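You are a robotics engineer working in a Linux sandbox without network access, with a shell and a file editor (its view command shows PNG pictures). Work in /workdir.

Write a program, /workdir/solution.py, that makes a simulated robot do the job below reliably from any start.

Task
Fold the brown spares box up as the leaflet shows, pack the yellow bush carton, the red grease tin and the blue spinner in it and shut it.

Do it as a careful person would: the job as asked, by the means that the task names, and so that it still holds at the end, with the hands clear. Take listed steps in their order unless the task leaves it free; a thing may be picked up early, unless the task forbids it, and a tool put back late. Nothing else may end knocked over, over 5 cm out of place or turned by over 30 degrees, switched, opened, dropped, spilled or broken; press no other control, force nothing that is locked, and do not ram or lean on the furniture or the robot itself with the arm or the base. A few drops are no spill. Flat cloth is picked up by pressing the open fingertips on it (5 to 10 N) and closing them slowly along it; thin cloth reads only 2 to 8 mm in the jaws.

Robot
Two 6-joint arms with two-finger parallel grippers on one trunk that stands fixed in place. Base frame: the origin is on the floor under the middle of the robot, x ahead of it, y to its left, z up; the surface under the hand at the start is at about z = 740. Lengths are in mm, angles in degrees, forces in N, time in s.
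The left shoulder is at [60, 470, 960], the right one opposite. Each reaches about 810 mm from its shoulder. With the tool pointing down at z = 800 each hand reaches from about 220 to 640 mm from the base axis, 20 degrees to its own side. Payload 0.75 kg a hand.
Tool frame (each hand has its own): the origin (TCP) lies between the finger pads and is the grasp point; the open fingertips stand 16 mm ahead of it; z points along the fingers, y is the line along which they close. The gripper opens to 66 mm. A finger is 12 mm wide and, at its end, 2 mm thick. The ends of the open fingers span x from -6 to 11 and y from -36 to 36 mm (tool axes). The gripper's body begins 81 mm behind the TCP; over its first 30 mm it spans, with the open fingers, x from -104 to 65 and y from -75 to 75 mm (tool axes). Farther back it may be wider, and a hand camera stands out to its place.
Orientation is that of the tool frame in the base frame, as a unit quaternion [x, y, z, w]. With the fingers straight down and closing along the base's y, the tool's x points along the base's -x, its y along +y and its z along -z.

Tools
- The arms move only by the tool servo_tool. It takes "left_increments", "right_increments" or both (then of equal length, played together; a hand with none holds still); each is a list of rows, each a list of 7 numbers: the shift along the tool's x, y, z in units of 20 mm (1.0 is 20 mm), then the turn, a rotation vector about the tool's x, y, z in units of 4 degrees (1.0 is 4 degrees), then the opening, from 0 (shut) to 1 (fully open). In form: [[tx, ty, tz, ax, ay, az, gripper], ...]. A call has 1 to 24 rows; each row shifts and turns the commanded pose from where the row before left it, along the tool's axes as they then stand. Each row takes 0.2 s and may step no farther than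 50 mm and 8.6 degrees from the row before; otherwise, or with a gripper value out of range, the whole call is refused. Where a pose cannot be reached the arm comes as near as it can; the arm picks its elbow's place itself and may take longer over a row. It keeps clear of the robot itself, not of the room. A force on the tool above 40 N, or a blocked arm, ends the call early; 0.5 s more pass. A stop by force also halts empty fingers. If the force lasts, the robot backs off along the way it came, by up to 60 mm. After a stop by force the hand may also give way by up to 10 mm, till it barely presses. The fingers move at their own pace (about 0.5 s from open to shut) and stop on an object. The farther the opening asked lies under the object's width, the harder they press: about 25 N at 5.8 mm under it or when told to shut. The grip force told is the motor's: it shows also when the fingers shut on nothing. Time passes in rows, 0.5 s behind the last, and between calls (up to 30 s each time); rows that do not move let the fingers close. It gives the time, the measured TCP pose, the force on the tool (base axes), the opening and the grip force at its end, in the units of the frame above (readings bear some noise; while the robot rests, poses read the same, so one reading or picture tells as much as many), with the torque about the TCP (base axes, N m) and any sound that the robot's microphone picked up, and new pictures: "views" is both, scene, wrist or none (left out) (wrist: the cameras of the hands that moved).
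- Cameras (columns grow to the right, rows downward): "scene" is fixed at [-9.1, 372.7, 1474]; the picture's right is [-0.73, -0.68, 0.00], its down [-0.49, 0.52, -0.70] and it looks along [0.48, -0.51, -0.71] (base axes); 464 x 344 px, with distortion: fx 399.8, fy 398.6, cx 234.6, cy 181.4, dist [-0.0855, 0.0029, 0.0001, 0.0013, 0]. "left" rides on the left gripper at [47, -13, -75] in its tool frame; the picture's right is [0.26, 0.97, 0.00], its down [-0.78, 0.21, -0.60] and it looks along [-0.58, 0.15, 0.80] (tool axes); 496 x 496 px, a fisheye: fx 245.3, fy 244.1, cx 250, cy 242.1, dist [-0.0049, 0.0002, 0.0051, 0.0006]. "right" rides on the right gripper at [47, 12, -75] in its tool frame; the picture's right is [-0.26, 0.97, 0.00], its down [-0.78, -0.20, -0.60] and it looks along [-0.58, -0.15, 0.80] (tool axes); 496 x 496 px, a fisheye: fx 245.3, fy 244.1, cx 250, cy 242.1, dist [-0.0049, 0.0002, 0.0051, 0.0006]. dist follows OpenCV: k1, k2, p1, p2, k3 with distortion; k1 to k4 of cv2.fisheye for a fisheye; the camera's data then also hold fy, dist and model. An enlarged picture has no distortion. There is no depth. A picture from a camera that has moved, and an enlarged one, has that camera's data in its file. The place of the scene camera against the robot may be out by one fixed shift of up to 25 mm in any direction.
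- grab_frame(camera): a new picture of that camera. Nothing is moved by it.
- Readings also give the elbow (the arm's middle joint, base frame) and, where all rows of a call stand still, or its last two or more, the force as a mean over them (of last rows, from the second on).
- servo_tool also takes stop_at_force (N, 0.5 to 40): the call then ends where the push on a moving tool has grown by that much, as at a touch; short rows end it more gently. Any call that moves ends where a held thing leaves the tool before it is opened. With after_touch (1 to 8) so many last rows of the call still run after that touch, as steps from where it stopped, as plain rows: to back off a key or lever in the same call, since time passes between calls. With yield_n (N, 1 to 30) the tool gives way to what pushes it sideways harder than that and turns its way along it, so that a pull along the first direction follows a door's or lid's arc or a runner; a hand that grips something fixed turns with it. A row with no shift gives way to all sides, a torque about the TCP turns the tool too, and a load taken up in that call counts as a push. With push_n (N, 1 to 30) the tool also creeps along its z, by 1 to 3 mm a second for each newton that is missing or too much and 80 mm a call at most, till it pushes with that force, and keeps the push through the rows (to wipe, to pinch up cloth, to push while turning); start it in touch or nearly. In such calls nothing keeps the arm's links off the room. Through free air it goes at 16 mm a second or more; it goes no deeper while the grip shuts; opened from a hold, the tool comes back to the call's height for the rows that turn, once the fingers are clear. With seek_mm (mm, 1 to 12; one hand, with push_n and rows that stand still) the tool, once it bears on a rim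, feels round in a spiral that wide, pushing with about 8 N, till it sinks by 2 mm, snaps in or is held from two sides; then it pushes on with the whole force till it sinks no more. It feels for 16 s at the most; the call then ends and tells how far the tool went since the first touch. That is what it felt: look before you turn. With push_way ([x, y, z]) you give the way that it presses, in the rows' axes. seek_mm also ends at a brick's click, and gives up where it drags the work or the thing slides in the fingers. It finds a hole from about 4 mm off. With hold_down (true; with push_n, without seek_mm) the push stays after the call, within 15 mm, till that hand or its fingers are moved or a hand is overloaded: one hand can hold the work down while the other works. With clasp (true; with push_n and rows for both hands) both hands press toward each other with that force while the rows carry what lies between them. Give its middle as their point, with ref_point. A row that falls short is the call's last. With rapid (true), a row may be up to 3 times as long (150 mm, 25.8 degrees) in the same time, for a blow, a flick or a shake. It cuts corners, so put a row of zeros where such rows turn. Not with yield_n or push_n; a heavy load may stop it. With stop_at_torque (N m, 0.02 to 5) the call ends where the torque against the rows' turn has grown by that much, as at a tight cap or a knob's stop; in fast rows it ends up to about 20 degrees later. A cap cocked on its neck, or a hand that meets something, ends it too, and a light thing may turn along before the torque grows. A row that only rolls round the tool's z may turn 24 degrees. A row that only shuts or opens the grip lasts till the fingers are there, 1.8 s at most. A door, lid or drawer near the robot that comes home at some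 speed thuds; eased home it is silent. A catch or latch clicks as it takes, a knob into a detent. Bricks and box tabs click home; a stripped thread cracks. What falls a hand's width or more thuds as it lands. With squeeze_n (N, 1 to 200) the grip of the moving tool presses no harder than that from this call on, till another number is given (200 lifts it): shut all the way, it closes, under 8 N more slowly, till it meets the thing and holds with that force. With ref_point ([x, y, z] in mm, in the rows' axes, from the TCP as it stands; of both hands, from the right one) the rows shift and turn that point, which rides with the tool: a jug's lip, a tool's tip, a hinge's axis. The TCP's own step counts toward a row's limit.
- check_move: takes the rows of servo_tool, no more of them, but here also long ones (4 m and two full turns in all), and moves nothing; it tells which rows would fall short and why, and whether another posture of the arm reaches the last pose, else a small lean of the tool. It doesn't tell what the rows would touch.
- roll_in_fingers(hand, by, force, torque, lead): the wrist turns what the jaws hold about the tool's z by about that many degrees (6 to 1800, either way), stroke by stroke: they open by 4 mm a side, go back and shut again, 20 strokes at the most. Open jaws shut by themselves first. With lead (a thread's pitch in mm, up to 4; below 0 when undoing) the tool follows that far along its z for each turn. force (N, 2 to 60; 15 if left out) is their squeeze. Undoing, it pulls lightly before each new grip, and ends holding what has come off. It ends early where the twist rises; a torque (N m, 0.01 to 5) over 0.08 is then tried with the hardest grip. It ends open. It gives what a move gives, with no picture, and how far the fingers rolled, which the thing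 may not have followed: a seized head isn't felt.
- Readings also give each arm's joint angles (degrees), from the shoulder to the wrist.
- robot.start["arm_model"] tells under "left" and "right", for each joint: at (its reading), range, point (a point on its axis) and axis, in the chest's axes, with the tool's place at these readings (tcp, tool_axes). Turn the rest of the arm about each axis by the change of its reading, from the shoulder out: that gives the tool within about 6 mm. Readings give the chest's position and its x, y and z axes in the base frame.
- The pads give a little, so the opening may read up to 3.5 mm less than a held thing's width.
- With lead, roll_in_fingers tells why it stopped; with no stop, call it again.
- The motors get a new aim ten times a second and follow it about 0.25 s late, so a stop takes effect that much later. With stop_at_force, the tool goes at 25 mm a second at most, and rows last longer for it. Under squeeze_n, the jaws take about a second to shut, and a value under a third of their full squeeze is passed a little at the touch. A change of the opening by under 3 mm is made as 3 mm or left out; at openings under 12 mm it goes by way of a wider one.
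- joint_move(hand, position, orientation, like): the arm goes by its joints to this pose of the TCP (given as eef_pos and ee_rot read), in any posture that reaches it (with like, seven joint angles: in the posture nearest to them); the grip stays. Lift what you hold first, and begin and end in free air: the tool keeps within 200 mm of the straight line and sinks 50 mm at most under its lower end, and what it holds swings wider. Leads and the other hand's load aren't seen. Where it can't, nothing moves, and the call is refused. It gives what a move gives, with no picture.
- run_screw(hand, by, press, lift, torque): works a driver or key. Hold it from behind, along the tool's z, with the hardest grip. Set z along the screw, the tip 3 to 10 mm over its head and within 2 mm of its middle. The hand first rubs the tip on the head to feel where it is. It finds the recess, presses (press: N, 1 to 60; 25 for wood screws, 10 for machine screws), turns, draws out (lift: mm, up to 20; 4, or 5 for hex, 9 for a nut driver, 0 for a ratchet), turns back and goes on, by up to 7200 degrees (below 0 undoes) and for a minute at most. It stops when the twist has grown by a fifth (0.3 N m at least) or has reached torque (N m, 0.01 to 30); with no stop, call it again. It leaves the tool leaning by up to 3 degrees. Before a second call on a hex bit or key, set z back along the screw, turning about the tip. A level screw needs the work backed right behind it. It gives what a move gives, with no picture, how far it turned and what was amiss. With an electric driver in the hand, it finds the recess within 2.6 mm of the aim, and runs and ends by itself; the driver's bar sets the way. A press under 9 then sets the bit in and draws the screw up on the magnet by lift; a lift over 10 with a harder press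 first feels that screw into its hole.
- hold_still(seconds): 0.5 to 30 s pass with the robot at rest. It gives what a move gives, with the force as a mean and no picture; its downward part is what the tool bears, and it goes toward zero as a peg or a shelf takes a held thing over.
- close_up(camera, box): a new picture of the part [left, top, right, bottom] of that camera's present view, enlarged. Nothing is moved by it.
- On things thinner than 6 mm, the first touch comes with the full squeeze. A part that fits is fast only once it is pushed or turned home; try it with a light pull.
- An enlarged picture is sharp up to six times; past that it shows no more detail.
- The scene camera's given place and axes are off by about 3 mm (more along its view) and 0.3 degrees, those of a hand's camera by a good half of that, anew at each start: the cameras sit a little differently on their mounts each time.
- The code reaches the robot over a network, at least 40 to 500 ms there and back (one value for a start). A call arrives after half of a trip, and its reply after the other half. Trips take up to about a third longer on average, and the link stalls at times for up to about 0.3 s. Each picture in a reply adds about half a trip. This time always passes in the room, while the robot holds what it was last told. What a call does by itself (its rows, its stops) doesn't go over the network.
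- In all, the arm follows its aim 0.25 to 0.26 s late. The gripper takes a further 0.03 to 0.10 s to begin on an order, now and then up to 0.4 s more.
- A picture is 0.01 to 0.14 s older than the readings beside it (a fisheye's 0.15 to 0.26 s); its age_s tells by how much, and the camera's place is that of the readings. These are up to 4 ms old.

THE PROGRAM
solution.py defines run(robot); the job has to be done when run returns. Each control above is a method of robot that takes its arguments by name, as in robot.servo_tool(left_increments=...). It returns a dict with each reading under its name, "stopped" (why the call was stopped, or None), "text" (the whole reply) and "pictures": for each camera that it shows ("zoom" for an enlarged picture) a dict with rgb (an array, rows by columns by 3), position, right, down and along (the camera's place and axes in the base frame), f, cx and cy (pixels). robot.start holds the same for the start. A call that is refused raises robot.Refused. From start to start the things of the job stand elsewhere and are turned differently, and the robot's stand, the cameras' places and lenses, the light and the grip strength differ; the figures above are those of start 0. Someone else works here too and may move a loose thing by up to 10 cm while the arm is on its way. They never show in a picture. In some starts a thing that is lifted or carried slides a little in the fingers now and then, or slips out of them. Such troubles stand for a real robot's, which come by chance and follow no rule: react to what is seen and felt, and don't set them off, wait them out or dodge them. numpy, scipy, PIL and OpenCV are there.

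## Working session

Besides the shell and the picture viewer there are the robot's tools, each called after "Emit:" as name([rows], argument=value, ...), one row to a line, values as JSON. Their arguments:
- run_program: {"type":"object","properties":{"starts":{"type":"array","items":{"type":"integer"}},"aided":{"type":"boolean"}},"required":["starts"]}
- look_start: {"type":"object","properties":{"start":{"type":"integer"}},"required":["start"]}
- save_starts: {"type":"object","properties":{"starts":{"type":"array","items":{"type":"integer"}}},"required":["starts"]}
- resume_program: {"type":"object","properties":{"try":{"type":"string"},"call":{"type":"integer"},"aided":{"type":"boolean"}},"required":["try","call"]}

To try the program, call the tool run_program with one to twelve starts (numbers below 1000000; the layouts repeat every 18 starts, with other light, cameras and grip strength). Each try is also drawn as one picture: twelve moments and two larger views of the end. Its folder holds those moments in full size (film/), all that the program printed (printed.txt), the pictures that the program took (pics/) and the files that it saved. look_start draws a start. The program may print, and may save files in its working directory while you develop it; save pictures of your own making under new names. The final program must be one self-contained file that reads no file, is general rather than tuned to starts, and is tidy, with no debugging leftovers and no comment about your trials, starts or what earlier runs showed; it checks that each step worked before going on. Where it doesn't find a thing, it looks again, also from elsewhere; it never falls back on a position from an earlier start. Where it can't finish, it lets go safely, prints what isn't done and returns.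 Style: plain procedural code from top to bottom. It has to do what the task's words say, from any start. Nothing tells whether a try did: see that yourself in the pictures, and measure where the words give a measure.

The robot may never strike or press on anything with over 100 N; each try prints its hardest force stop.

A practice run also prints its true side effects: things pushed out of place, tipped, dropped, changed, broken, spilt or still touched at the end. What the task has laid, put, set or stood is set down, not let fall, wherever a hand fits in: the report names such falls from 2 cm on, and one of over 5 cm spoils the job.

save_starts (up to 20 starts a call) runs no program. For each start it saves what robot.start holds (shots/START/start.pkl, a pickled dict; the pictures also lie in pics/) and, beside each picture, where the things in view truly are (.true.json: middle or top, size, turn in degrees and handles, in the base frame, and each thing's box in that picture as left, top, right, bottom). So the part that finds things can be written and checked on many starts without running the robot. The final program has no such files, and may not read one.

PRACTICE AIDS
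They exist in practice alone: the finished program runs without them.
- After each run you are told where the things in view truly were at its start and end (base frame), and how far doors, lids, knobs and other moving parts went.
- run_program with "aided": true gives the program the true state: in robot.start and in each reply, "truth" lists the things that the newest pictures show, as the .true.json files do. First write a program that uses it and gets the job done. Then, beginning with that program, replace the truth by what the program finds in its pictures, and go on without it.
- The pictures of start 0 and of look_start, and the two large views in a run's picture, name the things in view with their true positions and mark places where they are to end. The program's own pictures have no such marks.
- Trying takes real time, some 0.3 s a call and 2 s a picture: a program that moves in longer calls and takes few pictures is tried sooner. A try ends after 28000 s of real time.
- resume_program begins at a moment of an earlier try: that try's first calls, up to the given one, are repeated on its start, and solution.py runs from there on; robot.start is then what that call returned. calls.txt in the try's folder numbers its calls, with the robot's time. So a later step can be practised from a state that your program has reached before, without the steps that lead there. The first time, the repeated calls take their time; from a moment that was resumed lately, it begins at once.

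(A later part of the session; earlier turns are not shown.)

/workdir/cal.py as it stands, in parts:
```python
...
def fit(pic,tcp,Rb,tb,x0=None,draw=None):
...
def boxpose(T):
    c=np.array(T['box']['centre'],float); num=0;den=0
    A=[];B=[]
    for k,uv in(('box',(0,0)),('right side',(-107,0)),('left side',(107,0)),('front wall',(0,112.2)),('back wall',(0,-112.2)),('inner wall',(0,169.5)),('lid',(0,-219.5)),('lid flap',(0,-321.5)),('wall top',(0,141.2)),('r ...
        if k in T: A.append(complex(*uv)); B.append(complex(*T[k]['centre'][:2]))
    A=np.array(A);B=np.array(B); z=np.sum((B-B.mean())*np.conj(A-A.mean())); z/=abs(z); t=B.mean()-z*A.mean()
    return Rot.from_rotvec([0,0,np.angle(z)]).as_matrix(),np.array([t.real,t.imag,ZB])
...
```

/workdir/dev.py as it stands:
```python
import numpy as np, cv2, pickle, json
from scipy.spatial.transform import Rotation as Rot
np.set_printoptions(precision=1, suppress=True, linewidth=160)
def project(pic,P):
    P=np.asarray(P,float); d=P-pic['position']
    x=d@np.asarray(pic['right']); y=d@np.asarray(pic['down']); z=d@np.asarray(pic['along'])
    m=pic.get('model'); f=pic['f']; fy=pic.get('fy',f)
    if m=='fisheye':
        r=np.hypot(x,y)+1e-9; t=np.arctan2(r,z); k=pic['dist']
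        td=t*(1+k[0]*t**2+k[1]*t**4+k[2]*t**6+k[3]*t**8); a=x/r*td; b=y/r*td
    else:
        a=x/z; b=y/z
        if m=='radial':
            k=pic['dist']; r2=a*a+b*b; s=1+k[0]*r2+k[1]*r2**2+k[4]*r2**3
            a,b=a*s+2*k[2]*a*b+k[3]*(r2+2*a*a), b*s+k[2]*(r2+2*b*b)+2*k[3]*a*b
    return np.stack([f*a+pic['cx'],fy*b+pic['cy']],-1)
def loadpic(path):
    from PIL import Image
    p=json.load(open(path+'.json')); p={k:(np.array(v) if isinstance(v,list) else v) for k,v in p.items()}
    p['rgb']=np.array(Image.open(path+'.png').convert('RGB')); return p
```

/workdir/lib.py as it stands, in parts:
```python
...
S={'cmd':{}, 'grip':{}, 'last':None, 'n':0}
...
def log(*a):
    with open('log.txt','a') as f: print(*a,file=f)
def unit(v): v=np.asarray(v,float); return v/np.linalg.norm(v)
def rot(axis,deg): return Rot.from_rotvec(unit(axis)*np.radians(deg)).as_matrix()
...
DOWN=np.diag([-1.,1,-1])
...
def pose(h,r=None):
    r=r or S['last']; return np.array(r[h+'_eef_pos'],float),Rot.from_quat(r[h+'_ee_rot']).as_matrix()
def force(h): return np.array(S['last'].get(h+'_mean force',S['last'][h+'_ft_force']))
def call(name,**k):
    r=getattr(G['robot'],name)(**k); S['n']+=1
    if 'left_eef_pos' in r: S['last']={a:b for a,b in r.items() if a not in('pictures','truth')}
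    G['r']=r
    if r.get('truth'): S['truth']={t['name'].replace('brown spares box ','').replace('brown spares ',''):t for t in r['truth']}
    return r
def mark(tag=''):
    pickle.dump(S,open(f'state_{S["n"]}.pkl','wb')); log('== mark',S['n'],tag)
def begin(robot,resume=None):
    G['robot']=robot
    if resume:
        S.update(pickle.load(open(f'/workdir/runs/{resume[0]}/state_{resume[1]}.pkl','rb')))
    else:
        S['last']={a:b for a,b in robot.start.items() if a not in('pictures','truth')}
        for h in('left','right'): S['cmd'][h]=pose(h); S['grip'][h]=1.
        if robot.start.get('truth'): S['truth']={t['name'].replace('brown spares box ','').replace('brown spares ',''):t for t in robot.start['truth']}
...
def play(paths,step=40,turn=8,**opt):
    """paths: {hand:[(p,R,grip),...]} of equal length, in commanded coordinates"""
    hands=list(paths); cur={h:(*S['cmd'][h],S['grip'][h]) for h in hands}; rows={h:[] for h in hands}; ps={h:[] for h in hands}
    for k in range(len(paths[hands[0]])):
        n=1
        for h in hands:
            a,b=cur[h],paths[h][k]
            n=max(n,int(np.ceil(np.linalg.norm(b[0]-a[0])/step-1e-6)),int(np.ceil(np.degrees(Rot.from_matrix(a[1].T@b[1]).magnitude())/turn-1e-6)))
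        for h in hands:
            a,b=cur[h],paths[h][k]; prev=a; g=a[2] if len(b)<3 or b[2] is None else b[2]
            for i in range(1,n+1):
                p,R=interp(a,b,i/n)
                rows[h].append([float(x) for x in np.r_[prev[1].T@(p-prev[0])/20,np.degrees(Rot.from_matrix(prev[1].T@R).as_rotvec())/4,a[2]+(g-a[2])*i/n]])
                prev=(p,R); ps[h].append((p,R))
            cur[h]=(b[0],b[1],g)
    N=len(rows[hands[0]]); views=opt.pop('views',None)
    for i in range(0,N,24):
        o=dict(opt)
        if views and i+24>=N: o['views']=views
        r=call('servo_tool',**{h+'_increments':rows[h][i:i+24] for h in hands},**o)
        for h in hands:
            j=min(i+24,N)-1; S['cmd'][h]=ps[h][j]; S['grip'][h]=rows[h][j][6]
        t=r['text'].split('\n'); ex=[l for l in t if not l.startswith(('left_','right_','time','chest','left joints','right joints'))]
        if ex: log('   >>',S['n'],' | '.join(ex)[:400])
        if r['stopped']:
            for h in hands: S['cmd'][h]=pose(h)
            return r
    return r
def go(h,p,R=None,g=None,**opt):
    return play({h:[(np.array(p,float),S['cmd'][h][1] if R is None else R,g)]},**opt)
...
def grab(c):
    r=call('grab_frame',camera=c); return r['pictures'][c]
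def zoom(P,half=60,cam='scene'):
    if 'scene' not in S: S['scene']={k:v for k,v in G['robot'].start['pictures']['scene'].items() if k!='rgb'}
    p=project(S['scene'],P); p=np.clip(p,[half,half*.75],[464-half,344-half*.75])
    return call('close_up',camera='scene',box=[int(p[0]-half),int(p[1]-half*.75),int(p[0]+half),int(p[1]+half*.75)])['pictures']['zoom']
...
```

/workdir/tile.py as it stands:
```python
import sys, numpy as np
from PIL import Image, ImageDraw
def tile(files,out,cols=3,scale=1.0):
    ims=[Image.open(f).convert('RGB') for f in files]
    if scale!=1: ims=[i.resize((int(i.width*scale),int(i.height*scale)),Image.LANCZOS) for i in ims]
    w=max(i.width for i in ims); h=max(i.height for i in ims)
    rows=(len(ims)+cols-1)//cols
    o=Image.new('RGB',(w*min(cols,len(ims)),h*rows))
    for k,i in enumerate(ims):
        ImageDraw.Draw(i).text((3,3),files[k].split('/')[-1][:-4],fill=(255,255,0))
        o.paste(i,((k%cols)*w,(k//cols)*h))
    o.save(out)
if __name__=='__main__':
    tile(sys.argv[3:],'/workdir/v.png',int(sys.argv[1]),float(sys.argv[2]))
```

View /workdir/v.png

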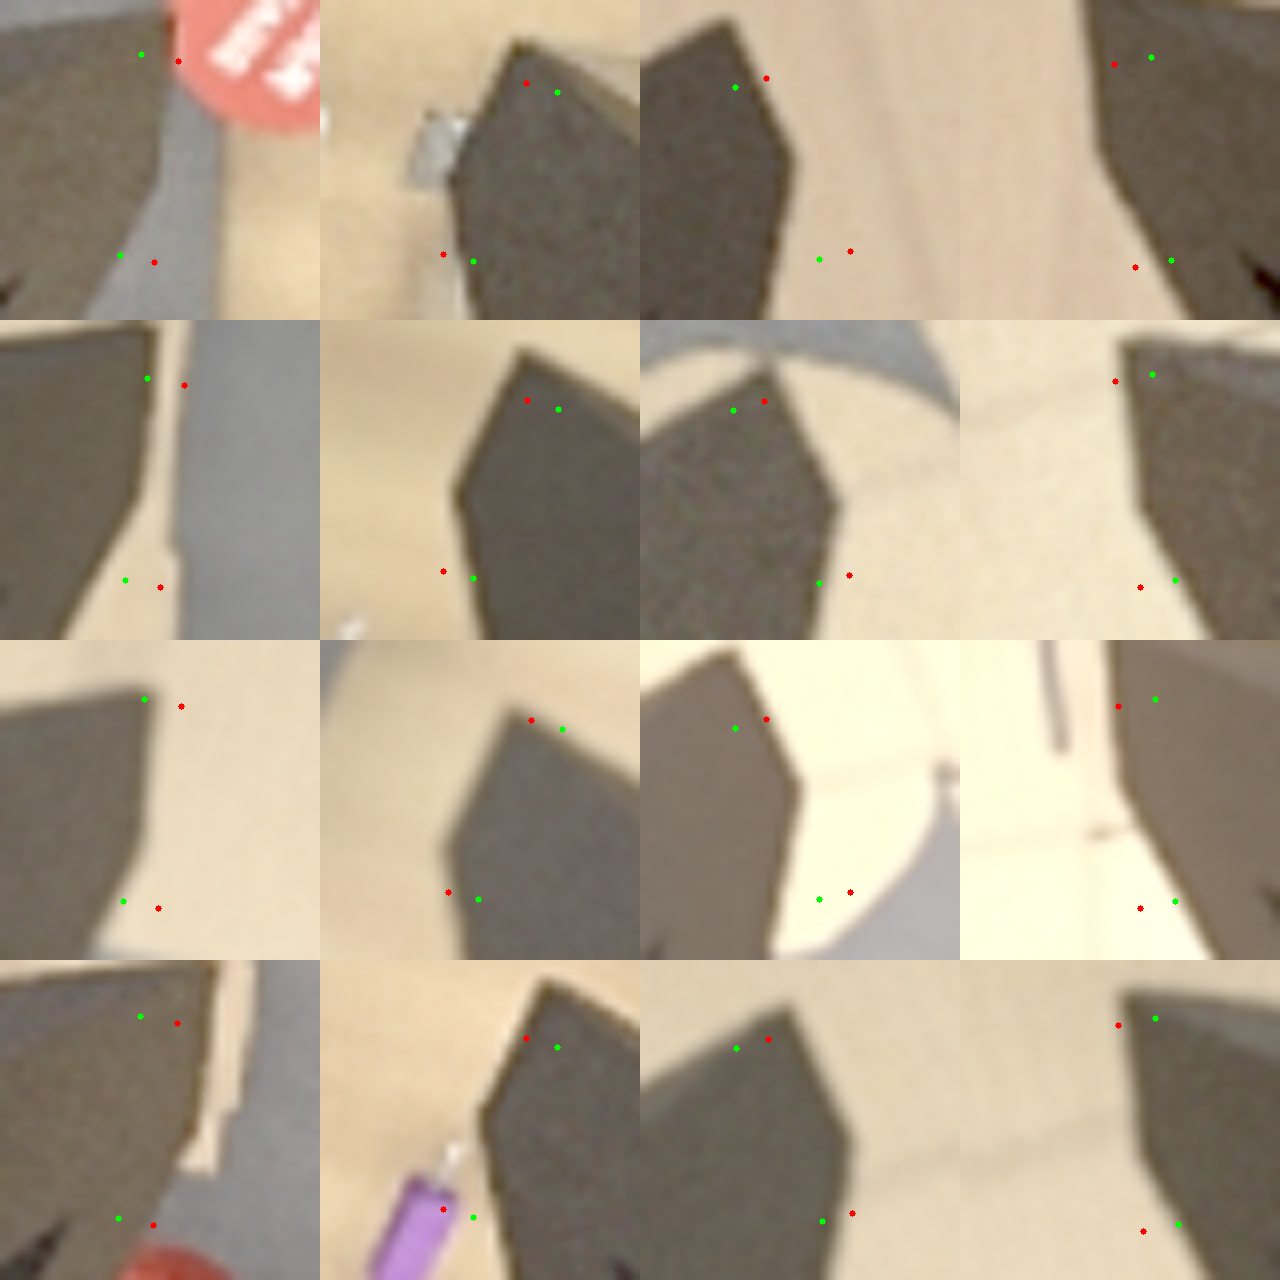

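```bash
cd /workdir; cat > arm.py <<'E'
from lib import *
import cal, model
SHOULDER={'left':np.array([60,470,960.]),'right':np.array([60,-470,960.])}
TIP=np.array([3.5,0,16.])
def chain(h,p,R):
    """joint points and axes for a TCP pose, wrist pitched down"""
    s=SHOULDER[h]; z=R[:,2]; w=p-200*z; d=w-s; rad=unit([d[0],d[1],0]); side=np.cross(Z,rad)
    L=min(np.linalg.norm(d),605.); a=np.arccos((306**2+L*L-300**2)/(2*306*L)); e=s+306*(rot(side,-np.degrees(a))@unit(d))
    f=unit(w-e); b=unit(np.cross(f,z))
    return np.array([s,s,e,w,w,w]),np.array([Z,side,side,f,b,z])
def basis(h,p,R):
    pts,axs=chain(h,p,R)
    return np.vstack([np.cross(axs,p-pts).T*np.pi/180,axs.T])
def true_of(h,p,R):
    c=S.get('cal',{}).get(h)
    if c is None: return p,R
    x=basis(h,p,R)@c[:6]; return p+x[:3]+c[12:15]+R@S.get('mountk',0*c[6:9]).__mul__(c[6:9]),Rot.from_rotvec(np.radians(x[3:])).as_matrix()@R
def read_of(h,p,R):
    a,B=p,R
    for i in range(4):
        q,Q=true_of(h,a,B); a=a+p-q; B=R@Q.T@B
    return a,B
def tip(h):
    p,R=true_of(h,*pose(h)); return p+R@TIP,R
def cmdtip(h):
    p,R=true_of(h,*S['cmd'][h]); return p+R@TIP,R
def conv(h,w):
    p,R=read_of(h,np.asarray(w[0],float)-w[1]@TIP,w[1]); return (p,R,w[2] if len(w)>2 else None)
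def path(h,ws,**o): return play({h:[conv(h,w) for w in ws]},**o)
def both(wl,wr,**o): return play({'left':[conv('left',w) for w in wl],'right':[conv('right',w) for w in wr]},**o)
def mv(h,p,R=None,g=None,**o): return path(h,[(p,cmdtip(h)[1] if R is None else R,g)],**o)
def rel(h,d,g=None,**o): c=cmdtip(h); return mv(h,c[0]+d,c[1],g,**o)
def settle(h,p,R=None,g=None,tol=1.,n=5,**o):
    R=cmdtip(h)[1] if R is None else R
    mv(h,p,R,g,**o)
    for i in range(n):
        e=p-tip(h)[0]
        if np.linalg.norm(e)<tol: break
        rel(h,e*.9)
def calibrate():
    Rb,tb=cal.boxpose(S['truth']); S['box']=(Rb,tb); S['cal']={}; got={}
    go('left',[330,300,1020],DOWN)
    for h,sg in(('right',1),('left',-1)):
        A=[];b=[]
        for off,tilt,ax,spin in [((-30,-20,150),0,X,0),((0,0,90),30,X,90),((0,0,90),50,X,0),((-20,0,90),30,-Y,0),((-30,-50,90),25,Y,45)]:
            R=rot(ax*([sg,1,1]),tilt)@rot(Z,spin*sg)@DOWN
            if h=='left': R=rot(X,-15)@R
            p=tb+np.array(off)*[1,sg,1]+([0,70,0] if h=='left' else 0)
            play({h:[(p,R,1),(p,R,1),(p,R,1)]}); pic=grab(h); p,R=pose(h)
            x,a,n,m=cal.fit(pic,p,Rb,tb); W=np.array([1,1,1,3,3,3])
            A.append(np.hstack([basis(h,p,R),np.block([[R,0*R],[0*R,R*.15]]),np.eye(6)[:,:3]*.5])*W[:,None]); b.append(x*W)
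        A=np.vstack(A); b=np.concatenate(b); d=np.linalg.solve(A.T@A+np.eye(15)*.05,A.T@b); e=A@d-b; d[12:]*=.5
        got[h]=d; log(h,d,'rms',np.sqrt((e**2).mean()))
        go(h,[330,-250*sg,980],DOWN)
    S['cal']=got
def W(u,v,z=0): return S['box'][1]+S['box'][0]@np.array([u,v,z],float)
def B(p): return S['box'][0].T@(p-S['box'][1])
def WR(R): return S['box'][0]@R
def st(h,tag=''):
    p,R=tip(h); c=cmdtip(h)[0]
    log(S['n'],tag,h[0],'tip',B(p),'cmd-',S['box'][0].T@(c-p),'F',force(h).round(),'gap',S['last'][h+'_finger_gap'],S['last'][h+'_gripper_force'],'|',brief())
SHORT={'right side':'sN','left side':'sF','right front ear':'eNF','left front ear':'eFF','right back ear':'eNB','left back ear':'eFB','front wall':'fw','wall top':'top','inner wall':'in','back wall':'bk','lid':'lid','right lid wing':'wN','left lid wing':'wF','lid flap':'tk'}
def brief():
    T=S.get('truth',{}); b=T.get('box'); s=''
    if b: s=f"box{B(np.array(b['centre'])+[0,0,.5]).round()} y{(b['yaw']%360)-180:.0f} t{b['tilt']} "
    return s+' '.join(f"{SHORT.get(k,k)}={t['now']:.0f}" for k,t in sorted(T.items()) if 'now' in t and abs(t['now'])>=1)
E
cat > solution.py <<'E'
import sys; sys.path.insert(0,'/workdir')
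from arm import *
def run(robot):
    begin(robot); calibrate(); mark('cal')
    h='right'; R=WR(rot(X,20)@rot(Z,90)@DOWN)
    mv(h,W(-104,-20,40),R,1); settle(h,W(-104,-20,10),R); st(h); grab(h)
    for k in range(10):
        rel(h,-2*Z); st(h,'down')
    zoom(W(-104,-20,20),40); mark('pressed')
    for g in (.95,.9,.85,.8):
        rel(h,0*Z,g,squeeze_n=5); st(h,'close')
    zoom(W(-104,-20,20),40)
    piv=W(-75,-20,1.5); c=cmdtip(h); t=tip(h); off=c[0]-t[0]
    for a in range(5,50,5):
        r=rot(WR(Y),a); mv(h,piv+r@(t[0]-piv)+off,r@c[1]); st(h,f'rot{a}')
        if a in(10,25,45): zoom(W(-104,-20,20),40)
E
```

```text
(no output)
```

Emit:
run_program(starts=[17], aided=true)

```text
start 17: the program ran to its end; ended at 86 s after 59 calls; force stops 2, the hardest at 48 N; side effects: spares box is still touched; spares box right side is still touched; picture: runs/005_start17/film.png
truly, at the start (base frame, mm): brown spares box middle [395.0, -148.0, 749.0], turned -179.0 degrees; yellow bush carton middle [385.0, 131.0, 758.0], turned 24.0 degrees; brown spares box inside top [395.0, -149.0, 751.0], turned -179.0 degrees; red grease tin middle [509.0, 39.0, 758.0], turned 162.0 degrees; blue spinner middle [282.0, 26.0, 758.0], turned 111.0 degrees; black work board middle [396.0, -194.0, 744.0], turned -89.0 degrees; brown spares box back wall middle [397.0, -260.0, 749.0], turned to -0.0 degrees (shut 90.0, open 0.0); brown spares box right side middle [288.0, -149.0, 749.0], turned to -0.0 degrees (shut 90.0, open 0.0); brown spares box right back ear middle [290.0, -261.0, 749.0], turned to 0.0 degrees (shut 90.0, open 0.0); brown spares box left side middle [502.0, -146.0, 749.0], turned to -0.0 degrees (shut 90.0, open 0.0);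 brown spares box left back ear middle [504.0, -258.0, 749.0], turned to 0.0 degrees (shut 90.0, open 0.0); brown spares box front wall middle [393.0, -35.0, 749.0], turned to -0.0 degrees (shut 90.0, open 0.0); brown spares box right front ear middle [286.0, -37.0, 749.0], turned to -0.0 degrees (shut 90.0, open 0.0); brown spares box inner wall middle [393.0, 22.0, 749.0], turned to 0.0 degrees (shut 90.0, open 0.0); brown spares box lid middle [398.0, -367.0, 749.0], turned to 0.0 degrees (shut 90.0, open 0.0); brown spares box wall top middle [393.0, -7.0, 749.0], turned to -0.0 degrees (shut 90.0, open 0.0)
truly, at the end (base frame, mm): brown spares box middle [398.0, -144.0, 749.0], turned -179.0 degrees; yellow bush carton middle [386.0, 132.0, 758.0], turned 24.0 degrees; brown spares box inside top [398.0, -145.0, 751.0], turned -179.0 degrees; red grease tin middle [510.0, 40.0, 758.0], turned 162.0 degrees; blue spinner middle [282.0, 26.0, 758.0], turned 110.0 degrees; brown spares box right side middle [302.0, -145.0, 770.0], turned to 53.6 degrees (shut 90.0, open 0.0); black work board middle [396.0, -194.0, 744.0], turned -89.0 degrees; brown spares box right back ear middle [304.0, -257.0, 770.0], turned to 0.3 degrees (shut 90.0, open 0.0); brown spares box right front ear middle [300.0, -33.0, 770.0], turned to 0.0 degrees (shut 90.0, open 0.0); brown spares box back wall middle [400.0, -256.0, 749.0], turned to 0.0 degrees (shut 90.0, open 0.0); brown spares box front wall middle [396.0, -31.0, 749.0], turned to 0.0 degrees (shut 90.0, open 0.0); brown spares box wall top middle [396.0, -3.0, 749.0], turned to -0.0 degrees (shut 90.0, open 0.0); brown spares box left side middle [506.0, -142.0, 749.0], turned to 0.0 degrees (shut 90.0, open 0.0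); brown spares box inner wall middle [395.0, 26.0, 749.0], turned to -0.0 degrees (shut 90.0, open 0.0); brown spares box left back ear middle [507.0, -254.0, 749.0], turned to 0.0 degrees (shut 90.0, open 0.0); brown spares box right lid wing middle [306.0, -368.0, 749.0], turned to 0.0 degrees (shut 90.0, open 0.0)
truly, parts that move: brown spares box back wall turns from 90 (shut) to 0 (open) degrees: -0 at the start, -0 to 0.1 on the way, 0 at the end; brown spares box right side turns from 90 (shut) to 0 (open) degrees: -0 at the start, -0 to 53.6 on the way, 53.6 at the end; brown spares box right back ear turns from 90 (shut) to 0 (open) degrees: 0 at the start, 0 to 0.3 on the way, 0.3 at the end; brown spares box left side turns from 90 (shut) to 0 (open) degrees: -0 at the start, -0 to -0 on the way, 0 at the end; brown spares box left back ear turns from 90 (shut) to 0 (open) degrees: 0 at the start, 0 to 0 on the way, 0 at the end; brown spares box front wall turns from 90 (shut) to 0 (open) degrees: -0 at the start, -0 to -0 on the way, 0 at the end; brown spares box right front ear turns from 90 (shut) to 0 (open) degrees: -0 at the start, -0 to -0 on the way, 0 at the end; brown spares box inner wall turns from 90 (shut) to 0 (open) degrees: 0 at the start, 0 to 0 on the way, -0 at the end
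```

```bash
cd /workdir; cut -c1-260 runs/005_start17/log.txt; python3 tile.py 3 1 $(ls runs/005_start17/pics/*zoom.png | tail -6)
```

```text
right [ -2.1  -2.4   3.2   2.5  -0.2   1.3  -2.9   3.9  10.4 -10.1   9.8   0.2   9.5   6.5   9.5] rms 5.1788927831170195
left [ 0.  -0.4 -0.1 -0.8  0.1  0.   0.5 -1.2 -3.4  1.6  1.5  0.   0.6  1.2 -0.1] rms 0.469503430100444
== mark 23 cal
   >> 29 stops so far: 1, the hardest at 48 N | stopped in row 1 (right hand): the force on the tool passed its limit at 48 N (the readings are from after the stop); the commanded pose is now the measured one
   >> 30 stops so far: 1, the hardest at 48 N
30  r tip [-100.2  -17.8   14.4] cmd- [-3.4 -2.  -3.9] F [-0. -3. 10.] gap 65.5 0.1 | box[-0.  1.  0.] y1 t0 
   >> 32 stops so far: 1, the hardest at 48 N
32 down r tip [-100.1  -17.6   14.4] cmd- [-3.5 -2.2 -5.9] F [-2. -4. 12.] gap 65.5 0.0 | box[-0.  1.  0.] y1 t0 
   >> 33 stops so far: 1, the hardest at 48 N
33 down r tip [-99.7 -17.4  14.4] cmd- [-4.  -2.4 -7.9] F [ -6. -11.  22.] gap 64.7 0.1 | box[-0.  1.  0.] y1 t0 
   >> 34 stops so far: 1, the hardest at 48 N
34 down r tip [-99.5 -17.3  14.4] cmd- [-4.2 -2.5 -9.9] F [ -8. -12.  26.] gap 64.7 0.1 | box[1. 1. 0.] y1 t0 
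   >> 35 stops so far: 1, the hardest at 48 N
35 down r tip [-99.  -17.1  14.3] cmd- [ -4.6  -2.7 -11.8] F [-11. -15.  32.] gap 64.4 0.1 | box[1. 1. 0.] y1 t0 
   >> 36 stops so far: 2, the hardest at 48 N | stopped in row 1 (right hand): the force on the tool passed its limit at 40 N (the readings are from after the stop); the commanded pose is now the measured one
36 down r tip [-99.3 -16.2  14.5] cmd- [0. 0. 0.] F [-3. -2.  4.] gap 65.5 0.1 | box[1. 2. 0.] y1 t0 
   >> 37 stops so far: 2, the hardest at 48 N
37 down r tip [-99.2 -15.9  14.7] cmd- [-0.1 -0.3 -2.2] F [-2. -3.  7.] gap 65.5 0.0 | box[1. 2. 0.] y1 t0 
   >> 38 stops so far: 2, the hardest at 48 N
38 down r tip [-98.  -14.7  14.7] cmd- [-1.2 -1.5 -4.1] F [-4. -6. 11.] gap 65.5 0.1 | box[1. 2. 0.] y1 t0 
   >> 39 stops so far: 2, the hardest at 48 N
39 down r tip [-97.6 -14.2  14.3] cmd- [-1.7 -2.  -5.8] F [-4. -6. 14.] gap 65.1 0.1 | box[2. 2. 0.] y1 t0 
   >> 40 stops so far: 2, the hardest at 48 N
40 down r tip [-97.2 -14.2  13.9] cmd- [-2.1 -2.  -7.4] F [ -7. -10.  20.] gap 64.7 0.0 | box[2. 3. 0.] y1 t0 
   >> 41 stops so far: 2, the hardest at 48 N
41 down r tip [-96.7 -13.8  13.7] cmd- [-2.6 -2.4 -9.2] F [ -9. -14.  25.] gap 64.4 0.0 | box[2. 3. 0.] y1 t0 
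== mark 42 pressed
   >> 43 stops so far: 2, the hardest at 48 N
43 close r tip [-94.5 -13.7  13.5] cmd- [-4.7 -2.5 -9. ] F [ -7. -12.  23.] gap 60.8 0.0 | box[2. 3. 0.] y1 t0 
   >> 44 stops so far: 2, the hardest at 48 N
44 close r tip [-94.5 -13.7  13.5] cmd- [-4.7 -2.5 -9. ] F [ -6. -11.  22.] gap 60.8 0.0 | box[3. 3. 0.] y1 t0 
   >> 45 stops so far: 2, the hardest at 48 N
45 close r tip [-94.4 -13.5  13.6] cmd- [-4.8 -2.7 -9.1] F [ -6. -10.  21.] gap 60.1 6.3 | box[3. 4. 0.] y1 t0 
   >> 46 stops so far: 2, the hardest at 48 N
46 close r tip [-94.3 -13.3  13.6] cmd- [-5.  -2.9 -9.1] F [ -5. -10.  21.] gap 60.1 6.3 | box[3. 4. 0.] y1 t0 
   >> 48 stops so far: 2, the hardest at 48 N
48 rot5 r tip [-94.1 -12.1  16.4] cmd- [ -4.   -4.1 -10.2] F [-10. -12.  22.] gap 60.1 6.0 | box[3. 4. 0.] y1 t0 sN=6
   >> 49 stops so far: 2, the hardest at 48 N
49 rot10 r tip [-93.5 -10.9  18.9] cmd- [ -3.4  -5.3 -11.2] F [-11.  -9.  22.] gap 59.7 4.7 | box[3. 4. 0.] y1 t0 sN=12
   >> 51 stops so far: 2, the hardest at 48 N
51 rot15 r tip [-93.2 -10.2  21.6] cmd- [ -2.2  -6.  -12.5] F [-11.  -8.  24.] gap 59.3 3.1 | box[3. 4. 0.] y1 t0 sN=18
   >> 52 stops so far: 2, the hardest at 48 N
52 rot20 r tip [-91.6  -9.4  24.1] cmd- [ -2.4  -6.8 -13.7] F [-11. -10.  26.] gap 58.9 6.5 | box[3. 4. 0.] y1 t0 sN=23
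   >> 53 stops so far: 2, the hardest at 48 N
53 rot25 r tip [-90.3  -8.4  26.7] cmd- [ -2.   -7.8 -15.2] F [-10.  -6.  27.] gap 58.1 3.9 | box[3. 4. 0.] y1 t0 sN=30
   >> 55 stops so far: 2, the hardest at 48 N
55 rot30 r tip [-88.8  -7.7  29.1] cmd- [ -1.8  -8.5 -16.5] F [-11.  -7.  28.] gap 57.3 2.0 | box[3. 4. 0.] y1 t0 sN=36
   >> 56 stops so far: 2, the hardest at 48 N
56 rot35 r tip [-86.5  -6.7  31. ] cmd- [ -2.3  -9.5 -17.6] F [-11.  -7.  30.] gap 56.6 3.3 | box[3. 4. 0.] y1 t0 sN=42
   >> 57 stops so far: 2, the hardest at 48 N
57 rot40 r tip [-84.2  -6.1  33.4] cmd- [ -2.8 -10.1 -19.4] F [-11.  -6.  31.] gap 55.8 6.0 | box[3. 4. 0.] y1 t0 sN=48
   >> 58 stops so far: 2, the hardest at 48 N
58 rot45 r tip [-82.   -5.2  34.8] cmd- [ -3.  -11.  -20.2] F [-10.  -4.  31.] gap 55.0 3.1 | box[3. 4. 0.] y1 t0 sN=53
```

View /workdir/v.png

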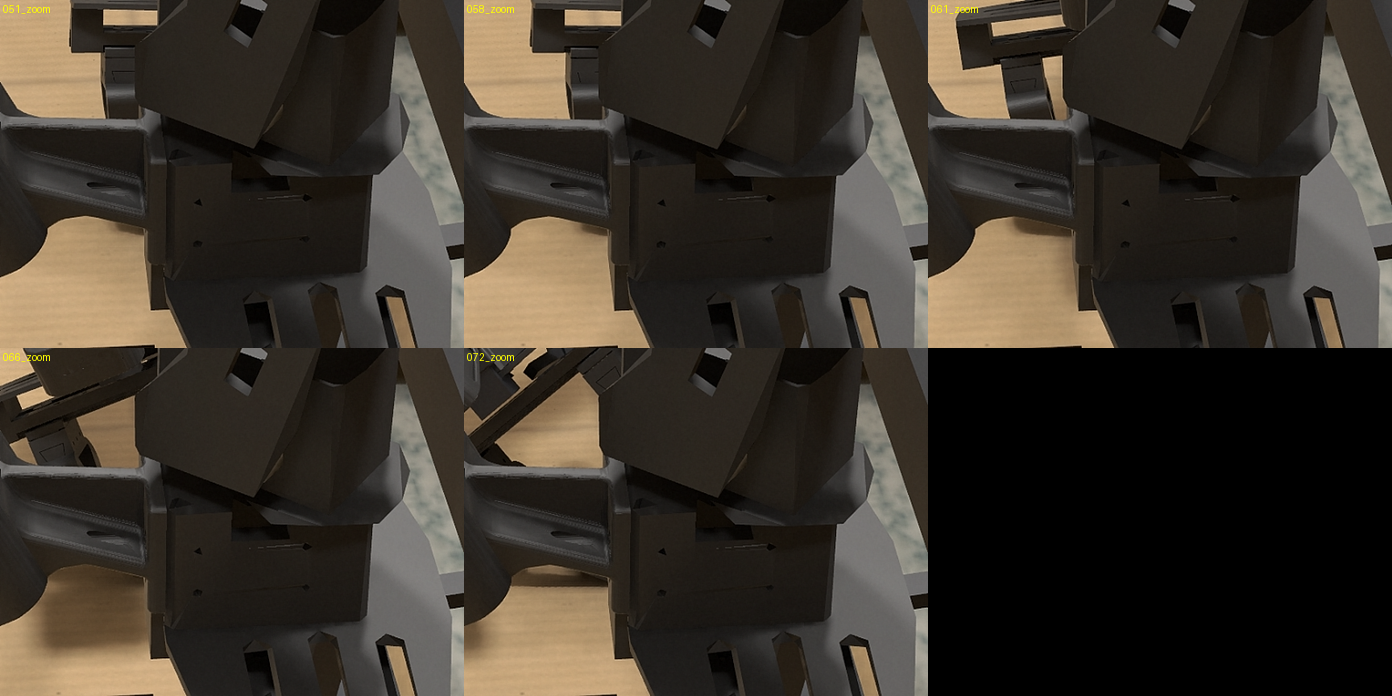

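```bash
cd /workdir; python3 - <<'E'
s=open('arm.py').read()
s=s.replace("x,a,n,m=cal.fit(pic,p,Rb,tb); W","rg=np.random.default_rng(0); x,a,n,m=max((cal.fit(pic,p,Rb,tb,x0=rg.normal(size=6)*[3,3,3,2.5,2.5,3]*(k>0)) for k in range(8)),key=lambda r:r[1]); W")
s=s.replace("go('left',[330,300,1020],DOWN)","go('left',[230,330,1000],DOWN)").replace("go(h,[330,-250*sg,980],DOWN)","go(h,[330,-250,980] if sg>0 else [260,300,980],DOWN)")
open('arm.py','w').write(s)
s=open('lib.py').read()
s=s.replace("'left joints','right joints'))]","'left joints','right joints','stops so far'))]")
open('lib.py','w').write(s)
E
cat > solution.py <<'E'
import sys; sys.path.insert(0,'/workdir')
from arm import *
def arc(h,piv,ax,degs,g=None,**o):
    c=cmdtip(h); off=c[0]-tip(h)[0]; t=tip(h)[0]
    return path(h,[(piv+rot(ax,a)@(t-piv)+off,rot(ax,a)@c[1],g) for a in degs],**o)
def wait(h,s,tag=''):
    call('hold_still',seconds=s); st(h,f'wait{s}'+tag)
def run(robot):
    begin(robot); calibrate(); mark('cal')
    h='right'; R=WR(rot(X,20)@rot(Z,90)@DOWN)
    mv(h,W(-104,-20,40),R,1); settle(h,W(-104,-20,12),R); st(h); grab(h)
    for k in range(12):
        rel(h,-2*Z); st(h,'down')
        if force(h)[2]>12: break
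    zoom(W(-104,-20,20),40); mark('pressed')
    rel(h,0*Z,.7,squeeze_n=5); st(h,'close')
    zoom(W(-104,-20,20),40)
    arc(h,W(-75,-20,1.5),WR(Y),range(5,51,5)); st(h,'rot'); zoom(W(-104,-20,20),40); mark('up50')
    rel(h,0*Z,1); rel(h,[-10,0,50],1); st(h,'released'); wait(h,2); wait(h,10); mark('rel50')
    for top in (90,110,130,145):
        a0=S['truth']['right side']['now']; a=max(a0,60)
        def at(a,r): 
            Q=rot(Y,a-90); return W(*(np.array([-81.5,-20,0])+Q@[0,0,r])),WR(Q@rot(X,20)@rot(Z,90)@DOWN)
        mv(h,*at(a,80),1); settle(h,*at(a,22),.7,tol=2); rel(h,0*Z,0,squeeze_n=10); st(h,'pinch')
        path(h,[(*at(b,22),0) for b in np.linspace(a,top,8)]); st(h,f'to{top}'); zoom(W(-104,-20,20),40)
        rel(h,0*Z,1); st(h,'open'); mv(h,*at(top-15,90),1); st(h,'released'); wait(h,2); wait(h,10); mark(f'rel{top}')
    wait(h,30); wait(h,30)
E
```

```text
(no output)
```

Emit:
run_program(starts=[17], aided=true)

```text
start 17: the program ran to its end; ended at 262 s after 99 calls; force stops 15, the hardest at 56 N; side effects: spares board is still touched; picture: runs/006_start17/film.png
truly, at the start (base frame, mm): brown spares box middle [395.0, -148.0, 749.0], turned -179.0 degrees; yellow bush carton middle [385.0, 131.0, 758.0], turned 24.0 degrees; brown spares box inside top [395.0, -149.0, 751.0], turned -179.0 degrees; red grease tin middle [509.0, 39.0, 758.0], turned 162.0 degrees; blue spinner middle [282.0, 26.0, 758.0], turned 111.0 degrees; black work board middle [396.0, -194.0, 744.0], turned -89.0 degrees; brown spares box back wall middle [397.0, -260.0, 749.0], turned to -0.0 degrees (shut 90.0, open 0.0); brown spares box right side middle [288.0, -149.0, 749.0], turned to -0.0 degrees (shut 90.0, open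 0.0); brown spares box right back ear middle [290.0, -261.0, 749.0], turned to 0.0 degrees (shut 90.0, open 0.0); brown spares box left side middle [502.0, -146.0, 749.0], turned to -0.0 degrees (shut 90.0, open 0.0); brown spares box left back ear middle [504.0, -258.0, 749.0], turned to 0.0 degrees (shut 90.0, open 0.0); brown spares box front wall middle [393.0, -35.0, 749.0], turned to -0.0 degrees (shut 90.0, open 0.0); brown spares box right front ear middle [286.0, -37.0, 749.0], turned to -0.0 degrees (shut 90.0, open 0.0); brown spares box inner wall middle [393.0, 22.0, 749.0], turned to 0.0 degrees (shut 90.0, open 0.0); brown spares box lid middle [398.0, -367.0, 749.0], turned to 0.0 degrees (shut 90.0, open 0.0); brown spares box wall top middle [393.0, -7.0, 749.0], turned to -0.0 degrees (shut 90.0, open 0.0)
truly, at the end (base frame, mm): brown spares box middle [425.0, -149.0, 749.0], turned -180.0 degrees; yellow bush carton middle [385.0, 132.0, 758.0], turned 24.0 degrees; brown spares box inside top [425.0, -150.0, 751.0], turned -180.0 degrees; red grease tin middle [522.0, 41.0, 758.0], turned 159.0 degrees; blue spinner middle [281.0, 26.0, 758.0], turned 111.0 degrees; brown spares box right side middle [318.0, -149.0, 749.0], turned to -0.1 degrees (shut 90.0, open 0.0); brown spares box right back ear middle [319.0, -261.0, 750.0], turned to 0.2 degrees (shut 90.0, open 0.0); black work board middle [395.0, -194.0, 744.0], turned -89.0 degrees; brown spares box right front ear middle [318.0, -37.0, 750.0], turned to 0.8 degrees (shut 90.0, open 0.0); brown spares box back wall middle [426.0, -261.0, 749.0], turned to -0.0 degrees (shut 90.0, open 0.0); brown spares box front wall middle [425.0, -36.0, 749.0], turned to 0.0 degrees (shut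 90.0, open 0.0); brown spares box wall top middle [425.0, -7.0, 750.0], turned to 0.3 degrees (shut 90.0, open 0.0); brown spares box right lid wing middle [329.0, -372.0, 750.0], turned to 0.0 degrees (shut 90.0, open 0.0); brown spares box inner wall middle [424.0, 21.0, 750.0], turned to 0.2 degrees (shut 90.0, open 0.0); brown spares box left side middle [532.0, -148.0, 749.0], turned to 0.0 degrees (shut 90.0, open 0.0); brown spares box lid middle [426.0, -368.0, 749.0], turned to 0.0 degrees (shut 90.0, open 0.0)
truly, parts that move: brown spares box back wall turns from 90 (shut) to 0 (open) degrees: -0 at the start, -0.5 to 0.1 on the way, -0 at the end; brown spares box right side turns from 90 (shut) to 0 (open) degrees: -0 at the start, -0.1 to 0.6 on the way, -0.1 at the end; brown spares box right back ear turns from 90 (shut) to 0 (open) degrees: 0 at the start, 0 to 0.2 on the way, 0.2 at the end; brown spares box left side turns from 90 (shut) to 0 (open) degrees: -0 at the start, -0 to -0 on the way, 0 at the end; brown spares box left back ear turns from 90 (shut) to 0 (open) degrees: 0 at the start, 0 to 0 on the way, 0 at the end; brown spares box front wall turns from 90 (shut) to 0 (open) degrees: -0 at the start, -0 to 0.7 on the way, 0 at the end; brown spares box right front ear turns from 90 (shut) to 0 (open) degrees: -0 at the start, -0 to 1 on the way, 0.8 at the end; brown spares box inner wall turns from 90 (shut) to 0 (open) degrees: 0 at the start, 0 to 0.2 on the way, 0.2 at the end
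```

```bash
cd /workdir; cat > last.sh <<'E'
d=$(ls -d /workdir/runs/*/ | tail -1); echo $d; cut -c1-230 $d/log.txt | tail -${1:-70}; n=${2:-9}; f=$(ls $d/pics/*${3:-zoom}.png 2>/dev/null| tail -$n); [ -n "$f" ] && python3 /workdir/tile.py 3 ${4:-1} $f; tail -5 $d/printed.txt | cut -c1-300
E
sh last.sh
```

```text
/workdir/runs/006_start17/
right [-2.4 -2.1  2.7  2.4  0.2  1.2 -2.1  5.2 11.3 -8.9 10.3  0.2  8.7  7.   9. ] rms 5.581685878127937
left [ 0.  -0.4 -0.1 -0.8  0.1  0.   0.4 -1.1 -3.3  1.7  1.6  0.   0.4  1.1 -0.1] rms 0.4712795814139062
== mark 23 cal
30  r tip [-101.4  -18.3   14. ] cmd- [-15.5 -12.5 -17.1] F [ 3.  0. 20.] gap 65.9 0.1 | box[-0. -0.  0.] y1 t0 
32 down r tip [-101.4  -18.3   14. ] cmd- [-15.5 -12.5 -19.1] F [ 1. -2. 24.] gap 65.9 0.0 | box[-0. -0.  0.] y1 t0 
== mark 33 pressed
34 close r tip [-97.8 -18.9  14. ] cmd- [-19.  -11.9 -19.1] F [ 3. -1. 18.] gap 56.9 5.5 | box[-1. -0.  0.] y1 t0 
36 rot r tip [-83.  -14.2  32.1] cmd- [-16.1 -16.6 -24.2] F [ 0.  1. 28.] gap 43.7 0.0 | box[-1. -0.  0.] y1 t0 
== mark 37 up50
   >> 38 stopped in row 1 (right hand): the force on the tool passed its limit at 52 N (the readings are from after the stop); the commanded pose is now the measured one
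39 released r tip [-96.9 -13.1  81.8] cmd- [-1.  -0.6  8. ] F [ 8.  5. -7.] gap 65.5 0.1 | box[-8. -2.  0.] y1 t0 eNF=1
40 wait2 r tip [-97.8 -13.7  81.9] cmd- [-0.1 -0.   7.9] F [ 8.  5. -7.] gap 65.5 0.1 | box[-8. -2.  0.] y1 t0 eNF=1
41 wait10 r tip [-97.9 -13.7  83.4] cmd- [-0.   0.   6.4] F [ 4.  3. -5.] gap 65.5 0.0 | box[-8. -2.  0.] y1 t0 eNF=1
== mark 41 rel50
   >> 42 right hand out of reach, approached as far as the arm can: row 9 (row 9: the arm can't take that pose from this posture; short by 4.0 mm and 6.0 degrees)
   >> 43 stopped in row 2 (right hand): the force on the tool passed its limit at 51 N (the readings are from after the stop); the commanded pose is now the measured one
   >> 44 stopped in row 1 (right hand): the force on the tool passed its limit at 40 N (the readings are from after the stop); the commanded pose is now the measured one
   >> 46 stopped in row 1 (right hand): the force on the tool passed its limit at 56 N (the readings are from after the stop); the commanded pose is now the measured one
   >> 48 stopped in row 1 (right hand): the force on the tool passed its limit at 53 N (the readings are from after the stop); the commanded pose is now the measured one
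49 pinch r tip [-106.5  -13.6   20.9] cmd- [ 1.  -0.3  0.2] F [ 2.  2. -2.] gap 0.0 2.3 | box[14. -3.  1.] y-1 t0 
   >> 50 right hand out of reach, approached as far as the arm can: row 1 (row 1: the arm can't take that pose from this posture; short by 3.0 mm and 6.0 degrees)
50 to90 r tip [-105.6  -15.1   21. ] cmd- [24.1 -4.9  1. ] F [ 1.  1. -1.] gap 0.0 2.3 | box[14. -3.  1.] y-1 t0 
52 open r tip [-98.3 -16.2  24.6] cmd- [16.8 -3.8 -2.6] F [3. 1. 0.] gap 65.1 0.1 | box[13. -2.  1.] y-1 t0 
   >> 53 right hand out of reach, approached as far as the arm can: row 1 (row 1: the arm can't take that pose from this posture; short by 37.0 mm and 7.0 degrees)
53 released r tip [-98.5 -16.2  24.6] cmd- [-6.3 -3.8 62.3] F [4. 1. 0.] gap 65.1 0.0 | box[13. -2.  1.] y-1 t0 
54 wait2 r tip [-98.9 -16.2  24.6] cmd- [-5.9 -3.8 62.4] F [4. 0. 0.] gap 65.1 0.0 | box[13. -2.  1.] y-1 t0 
55 wait10 r tip [-99.6 -16.   24.4] cmd- [-5.2 -4.  62.5] F [3. 0. 0.] gap 65.5 0.1 | box[13. -2.  1.] y-1 t0 
== mark 55 rel90
   >> 56 right hand out of reach, approached as far as the arm can: row 1 (row 1: the arm can't take that pose from this posture; short by 17.0 mm and 7.0 degrees)
   >> 57 stopped in row 2 (right hand): the force on the tool passed its limit at 50 N (the readings are from after the stop); the commanded pose is now the measured one
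   >> 61 stopped in row 1 (right hand): the force on the tool passed its limit at 43 N (the readings are from after the stop); the commanded pose is now the measured one
63 pinch r tip [-92.6 -19.6  20.7] cmd- [-0.2 -0.3 -1.3] F [-3. -3.  4.] gap 0.0 25.9 | box[31. -2.  1.] y0 t0 
   >> 64 right hand out of reach, approached as far as the arm can: row 1 (row 1: the arm can't take that pose from this posture; short by 4.0 mm and 5.0 degrees)
64 to110 r tip [-89.8 -18.2  21.9] cmd- [15.8 -1.8 -1.2] F [2. 0. 0.] gap 0.0 25.8 | box[31. -2.  1.] y0 t0 
66 open r tip [-80.  -19.6  26.5] cmd- [ 6.  -0.4 -5.8] F [2. 0. 3.] gap 64.7 0.1 | box[31. -2.  1.] y0 t0 
   >> 67 right hand out of reach, approached as far as the arm can: row 1 (row 1: the arm would meet the robot's body; short by 24.0 mm and 5.0 degrees)
67 released r tip [-96.3 -23.2  27.5] cmd- [22.6  3.2 62.1] F [ 6.  4. -5.] gap 65.5 0.1 | box[31. -2.  1.] y0 t0 
68 wait2 r tip [-97.7 -22.6  27.6] cmd- [24.1  2.6 62.1] F [ 5.  4. -5.] gap 65.9 0.0 | box[31. -2.  1.] y0 t0 
69 wait10 r tip [-99.2 -22.3  27.8] cmd- [25.5  2.3 61.9] F [ 3.  3. -4.] gap 65.9 0.0 | box[31. -2.  1.] y0 t0 
== mark 69 rel110
   >> 70 right hand out of reach, approached as far as the arm can: row 1 (row 1: the arm would meet the robot's body; short by 14.0 mm and 7.0 degrees)
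   >> 71 stopped in row 2 (right hand): the force on the tool passed its limit at 40 N (the readings are from after the stop); the commanded pose is now the measured one
   >> 72 stopped in row 1 (right hand): the force on the tool passed its limit at 45 N (the readings are from after the stop); the commanded pose is now the measured one
   >> 73 stopped in row 1 (right hand): the force on the tool passed its limit at 42 N (the readings are from after the stop); the commanded pose is now the measured one
   >> 75 stopped in row 1 (right hand): the force on the tool passed its limit at 49 N (the readings are from after the stop); the commanded pose is now the measured one
   >> 77 stopped in row 1 (right hand): the force on the tool passed its limit at 45 N (the readings are from after the stop); the commanded pose is now the measured one
77 pinch r tip [-105.6  -18.4   21.7] cmd- [0. 0. 0.] F [-17. -14.  26.] gap 33.9 0.0 | box[31. -2.  0.] y0 t0 
   >> 78 right hand out of reach, approached as far as the arm can: row 1 (row 1: the arm would meet the robot's body; short by 5.0 mm and 6.0 degrees) | stopped in row 2 (right hand): the arm was blocked (arm near the robot's bod
78 to130 r tip [-105.6  -18.7   21.6] cmd- [0. 0. 0.] F [ 1. -1. -2.] gap 25.0 0.0 | box[31. -2.  1.] y0 t0 
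80 open r tip [-94.9 -17.8  27.5] cmd- [-10.7  -0.9  -5.9] F [4. 2. 4.] gap 65.1 0.1 | box[31. -2.  1.] y0 t0 
   >> 81 right hand out of reach, approached as far as the arm can: row 1 (row 1: the arm can't take that pose from this posture; short by 13.0 mm and 6.0 degrees)
81 released r tip [-97.5 -17.9  26.6] cmd- [54.  -2.1 55. ] F [3. 0. 1.] gap 65.1 0.0 | box[31. -2.  1.] y0 t0 
82 wait2 r tip [-97.7 -17.7  26.5] cmd- [54.3 -2.3 55. ] F [2. 0. 0.] gap 65.1 0.0 | box[31. -2.  1.] y0 t0 
83 wait10 r tip [-98.  -17.7  26.5] cmd- [54.6 -2.3 55. ] F [2. 0. 1.] gap 65.5 0.1 | box[31. -2.  1.] y0 t0 
== mark 83 rel130
   >> 84 right hand out of reach, approached as far as the arm can: row 1 (row 1: the arm would meet the robot's body; short by 14.0 mm and 8.0 degrees)
   >> 85 stopped in row 2 (right hand): the force on the tool passed its limit at 52 N (the readings are from after the stop); the commanded pose is now the measured one
   >> 88 stopped in row 1 (right hand): the force on the tool passed its limit at 47 N (the readings are from after the stop); the commanded pose is now the measured one
   >> 90 stopped in row 1 (right hand): the force on the tool passed its limit at 48 N (the readings are from after the stop); the commanded pose is now the measured one
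91 pinch r tip [-97.6 -19.3  23. ] cmd- [0.6 0.4 0.2] F [-1. -1.  1.] gap 0.0 25.5 | box[31. -2.  1.] y0 t0 
   >> 92 right hand out of reach, approached as far as the arm can: row 1 (row 1: the arm would meet the robot's body; short by 2.0 mm and 3.0 degrees)
92 to145 r tip [-92.5 -17.2  24.9] cmd- [ 29.   -2.8 -12.3] F [2. 1. 5.] gap 0.0 25.1 | box[31. -2.  1.] y0 t0 
94 open r tip [-84.8 -17.9  28.8] cmd- [ 21.3  -2.1 -16.2] F [3. 1. 6.] gap 65.1 0.0 | box[31. -2.  1.] y0 t0 
   >> 95 right hand out of reach, approached as far as the arm can: row 1 (row 1: the arm would meet the robot's body; short by 38.0 mm and 8.0 degrees)
95 released r tip [-84.8 -18.   28.8] cmd- [61.2 -2.  40.1] F [4. 1. 7.] gap 65.1 0.1 | box[31. -2.  0.] y0 t0 
96 wait2 r tip [-85.  -17.9  28.7] cmd- [61.3 -2.1 40.2] F [4. 2. 7.] gap 64.7 0.0 | box[31. -2.  0.] y0 t0 
97 wait10 r tip [-85.1 -18.   28.7] cmd- [61.4 -2.  40.2] F [4. 2. 7.] gap 64.7 0.0 | box[31. -2.  0.] y0 t0 
== mark 97 rel145
98 wait30 r tip [-85.3 -18.   28.7] cmd- [61.6 -2.  40.2] F [3. 1. 7.] gap 64.7 0.1 | box[30. -2.  0.] y0 t0 
99 wait30 r tip [-85.7 -17.9  28.5] cmd- [62.1 -2.1 40.4] F [3. 0. 7.] gap 64.7 0.0 | box[30. -2.  0.] y0 t0 
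```

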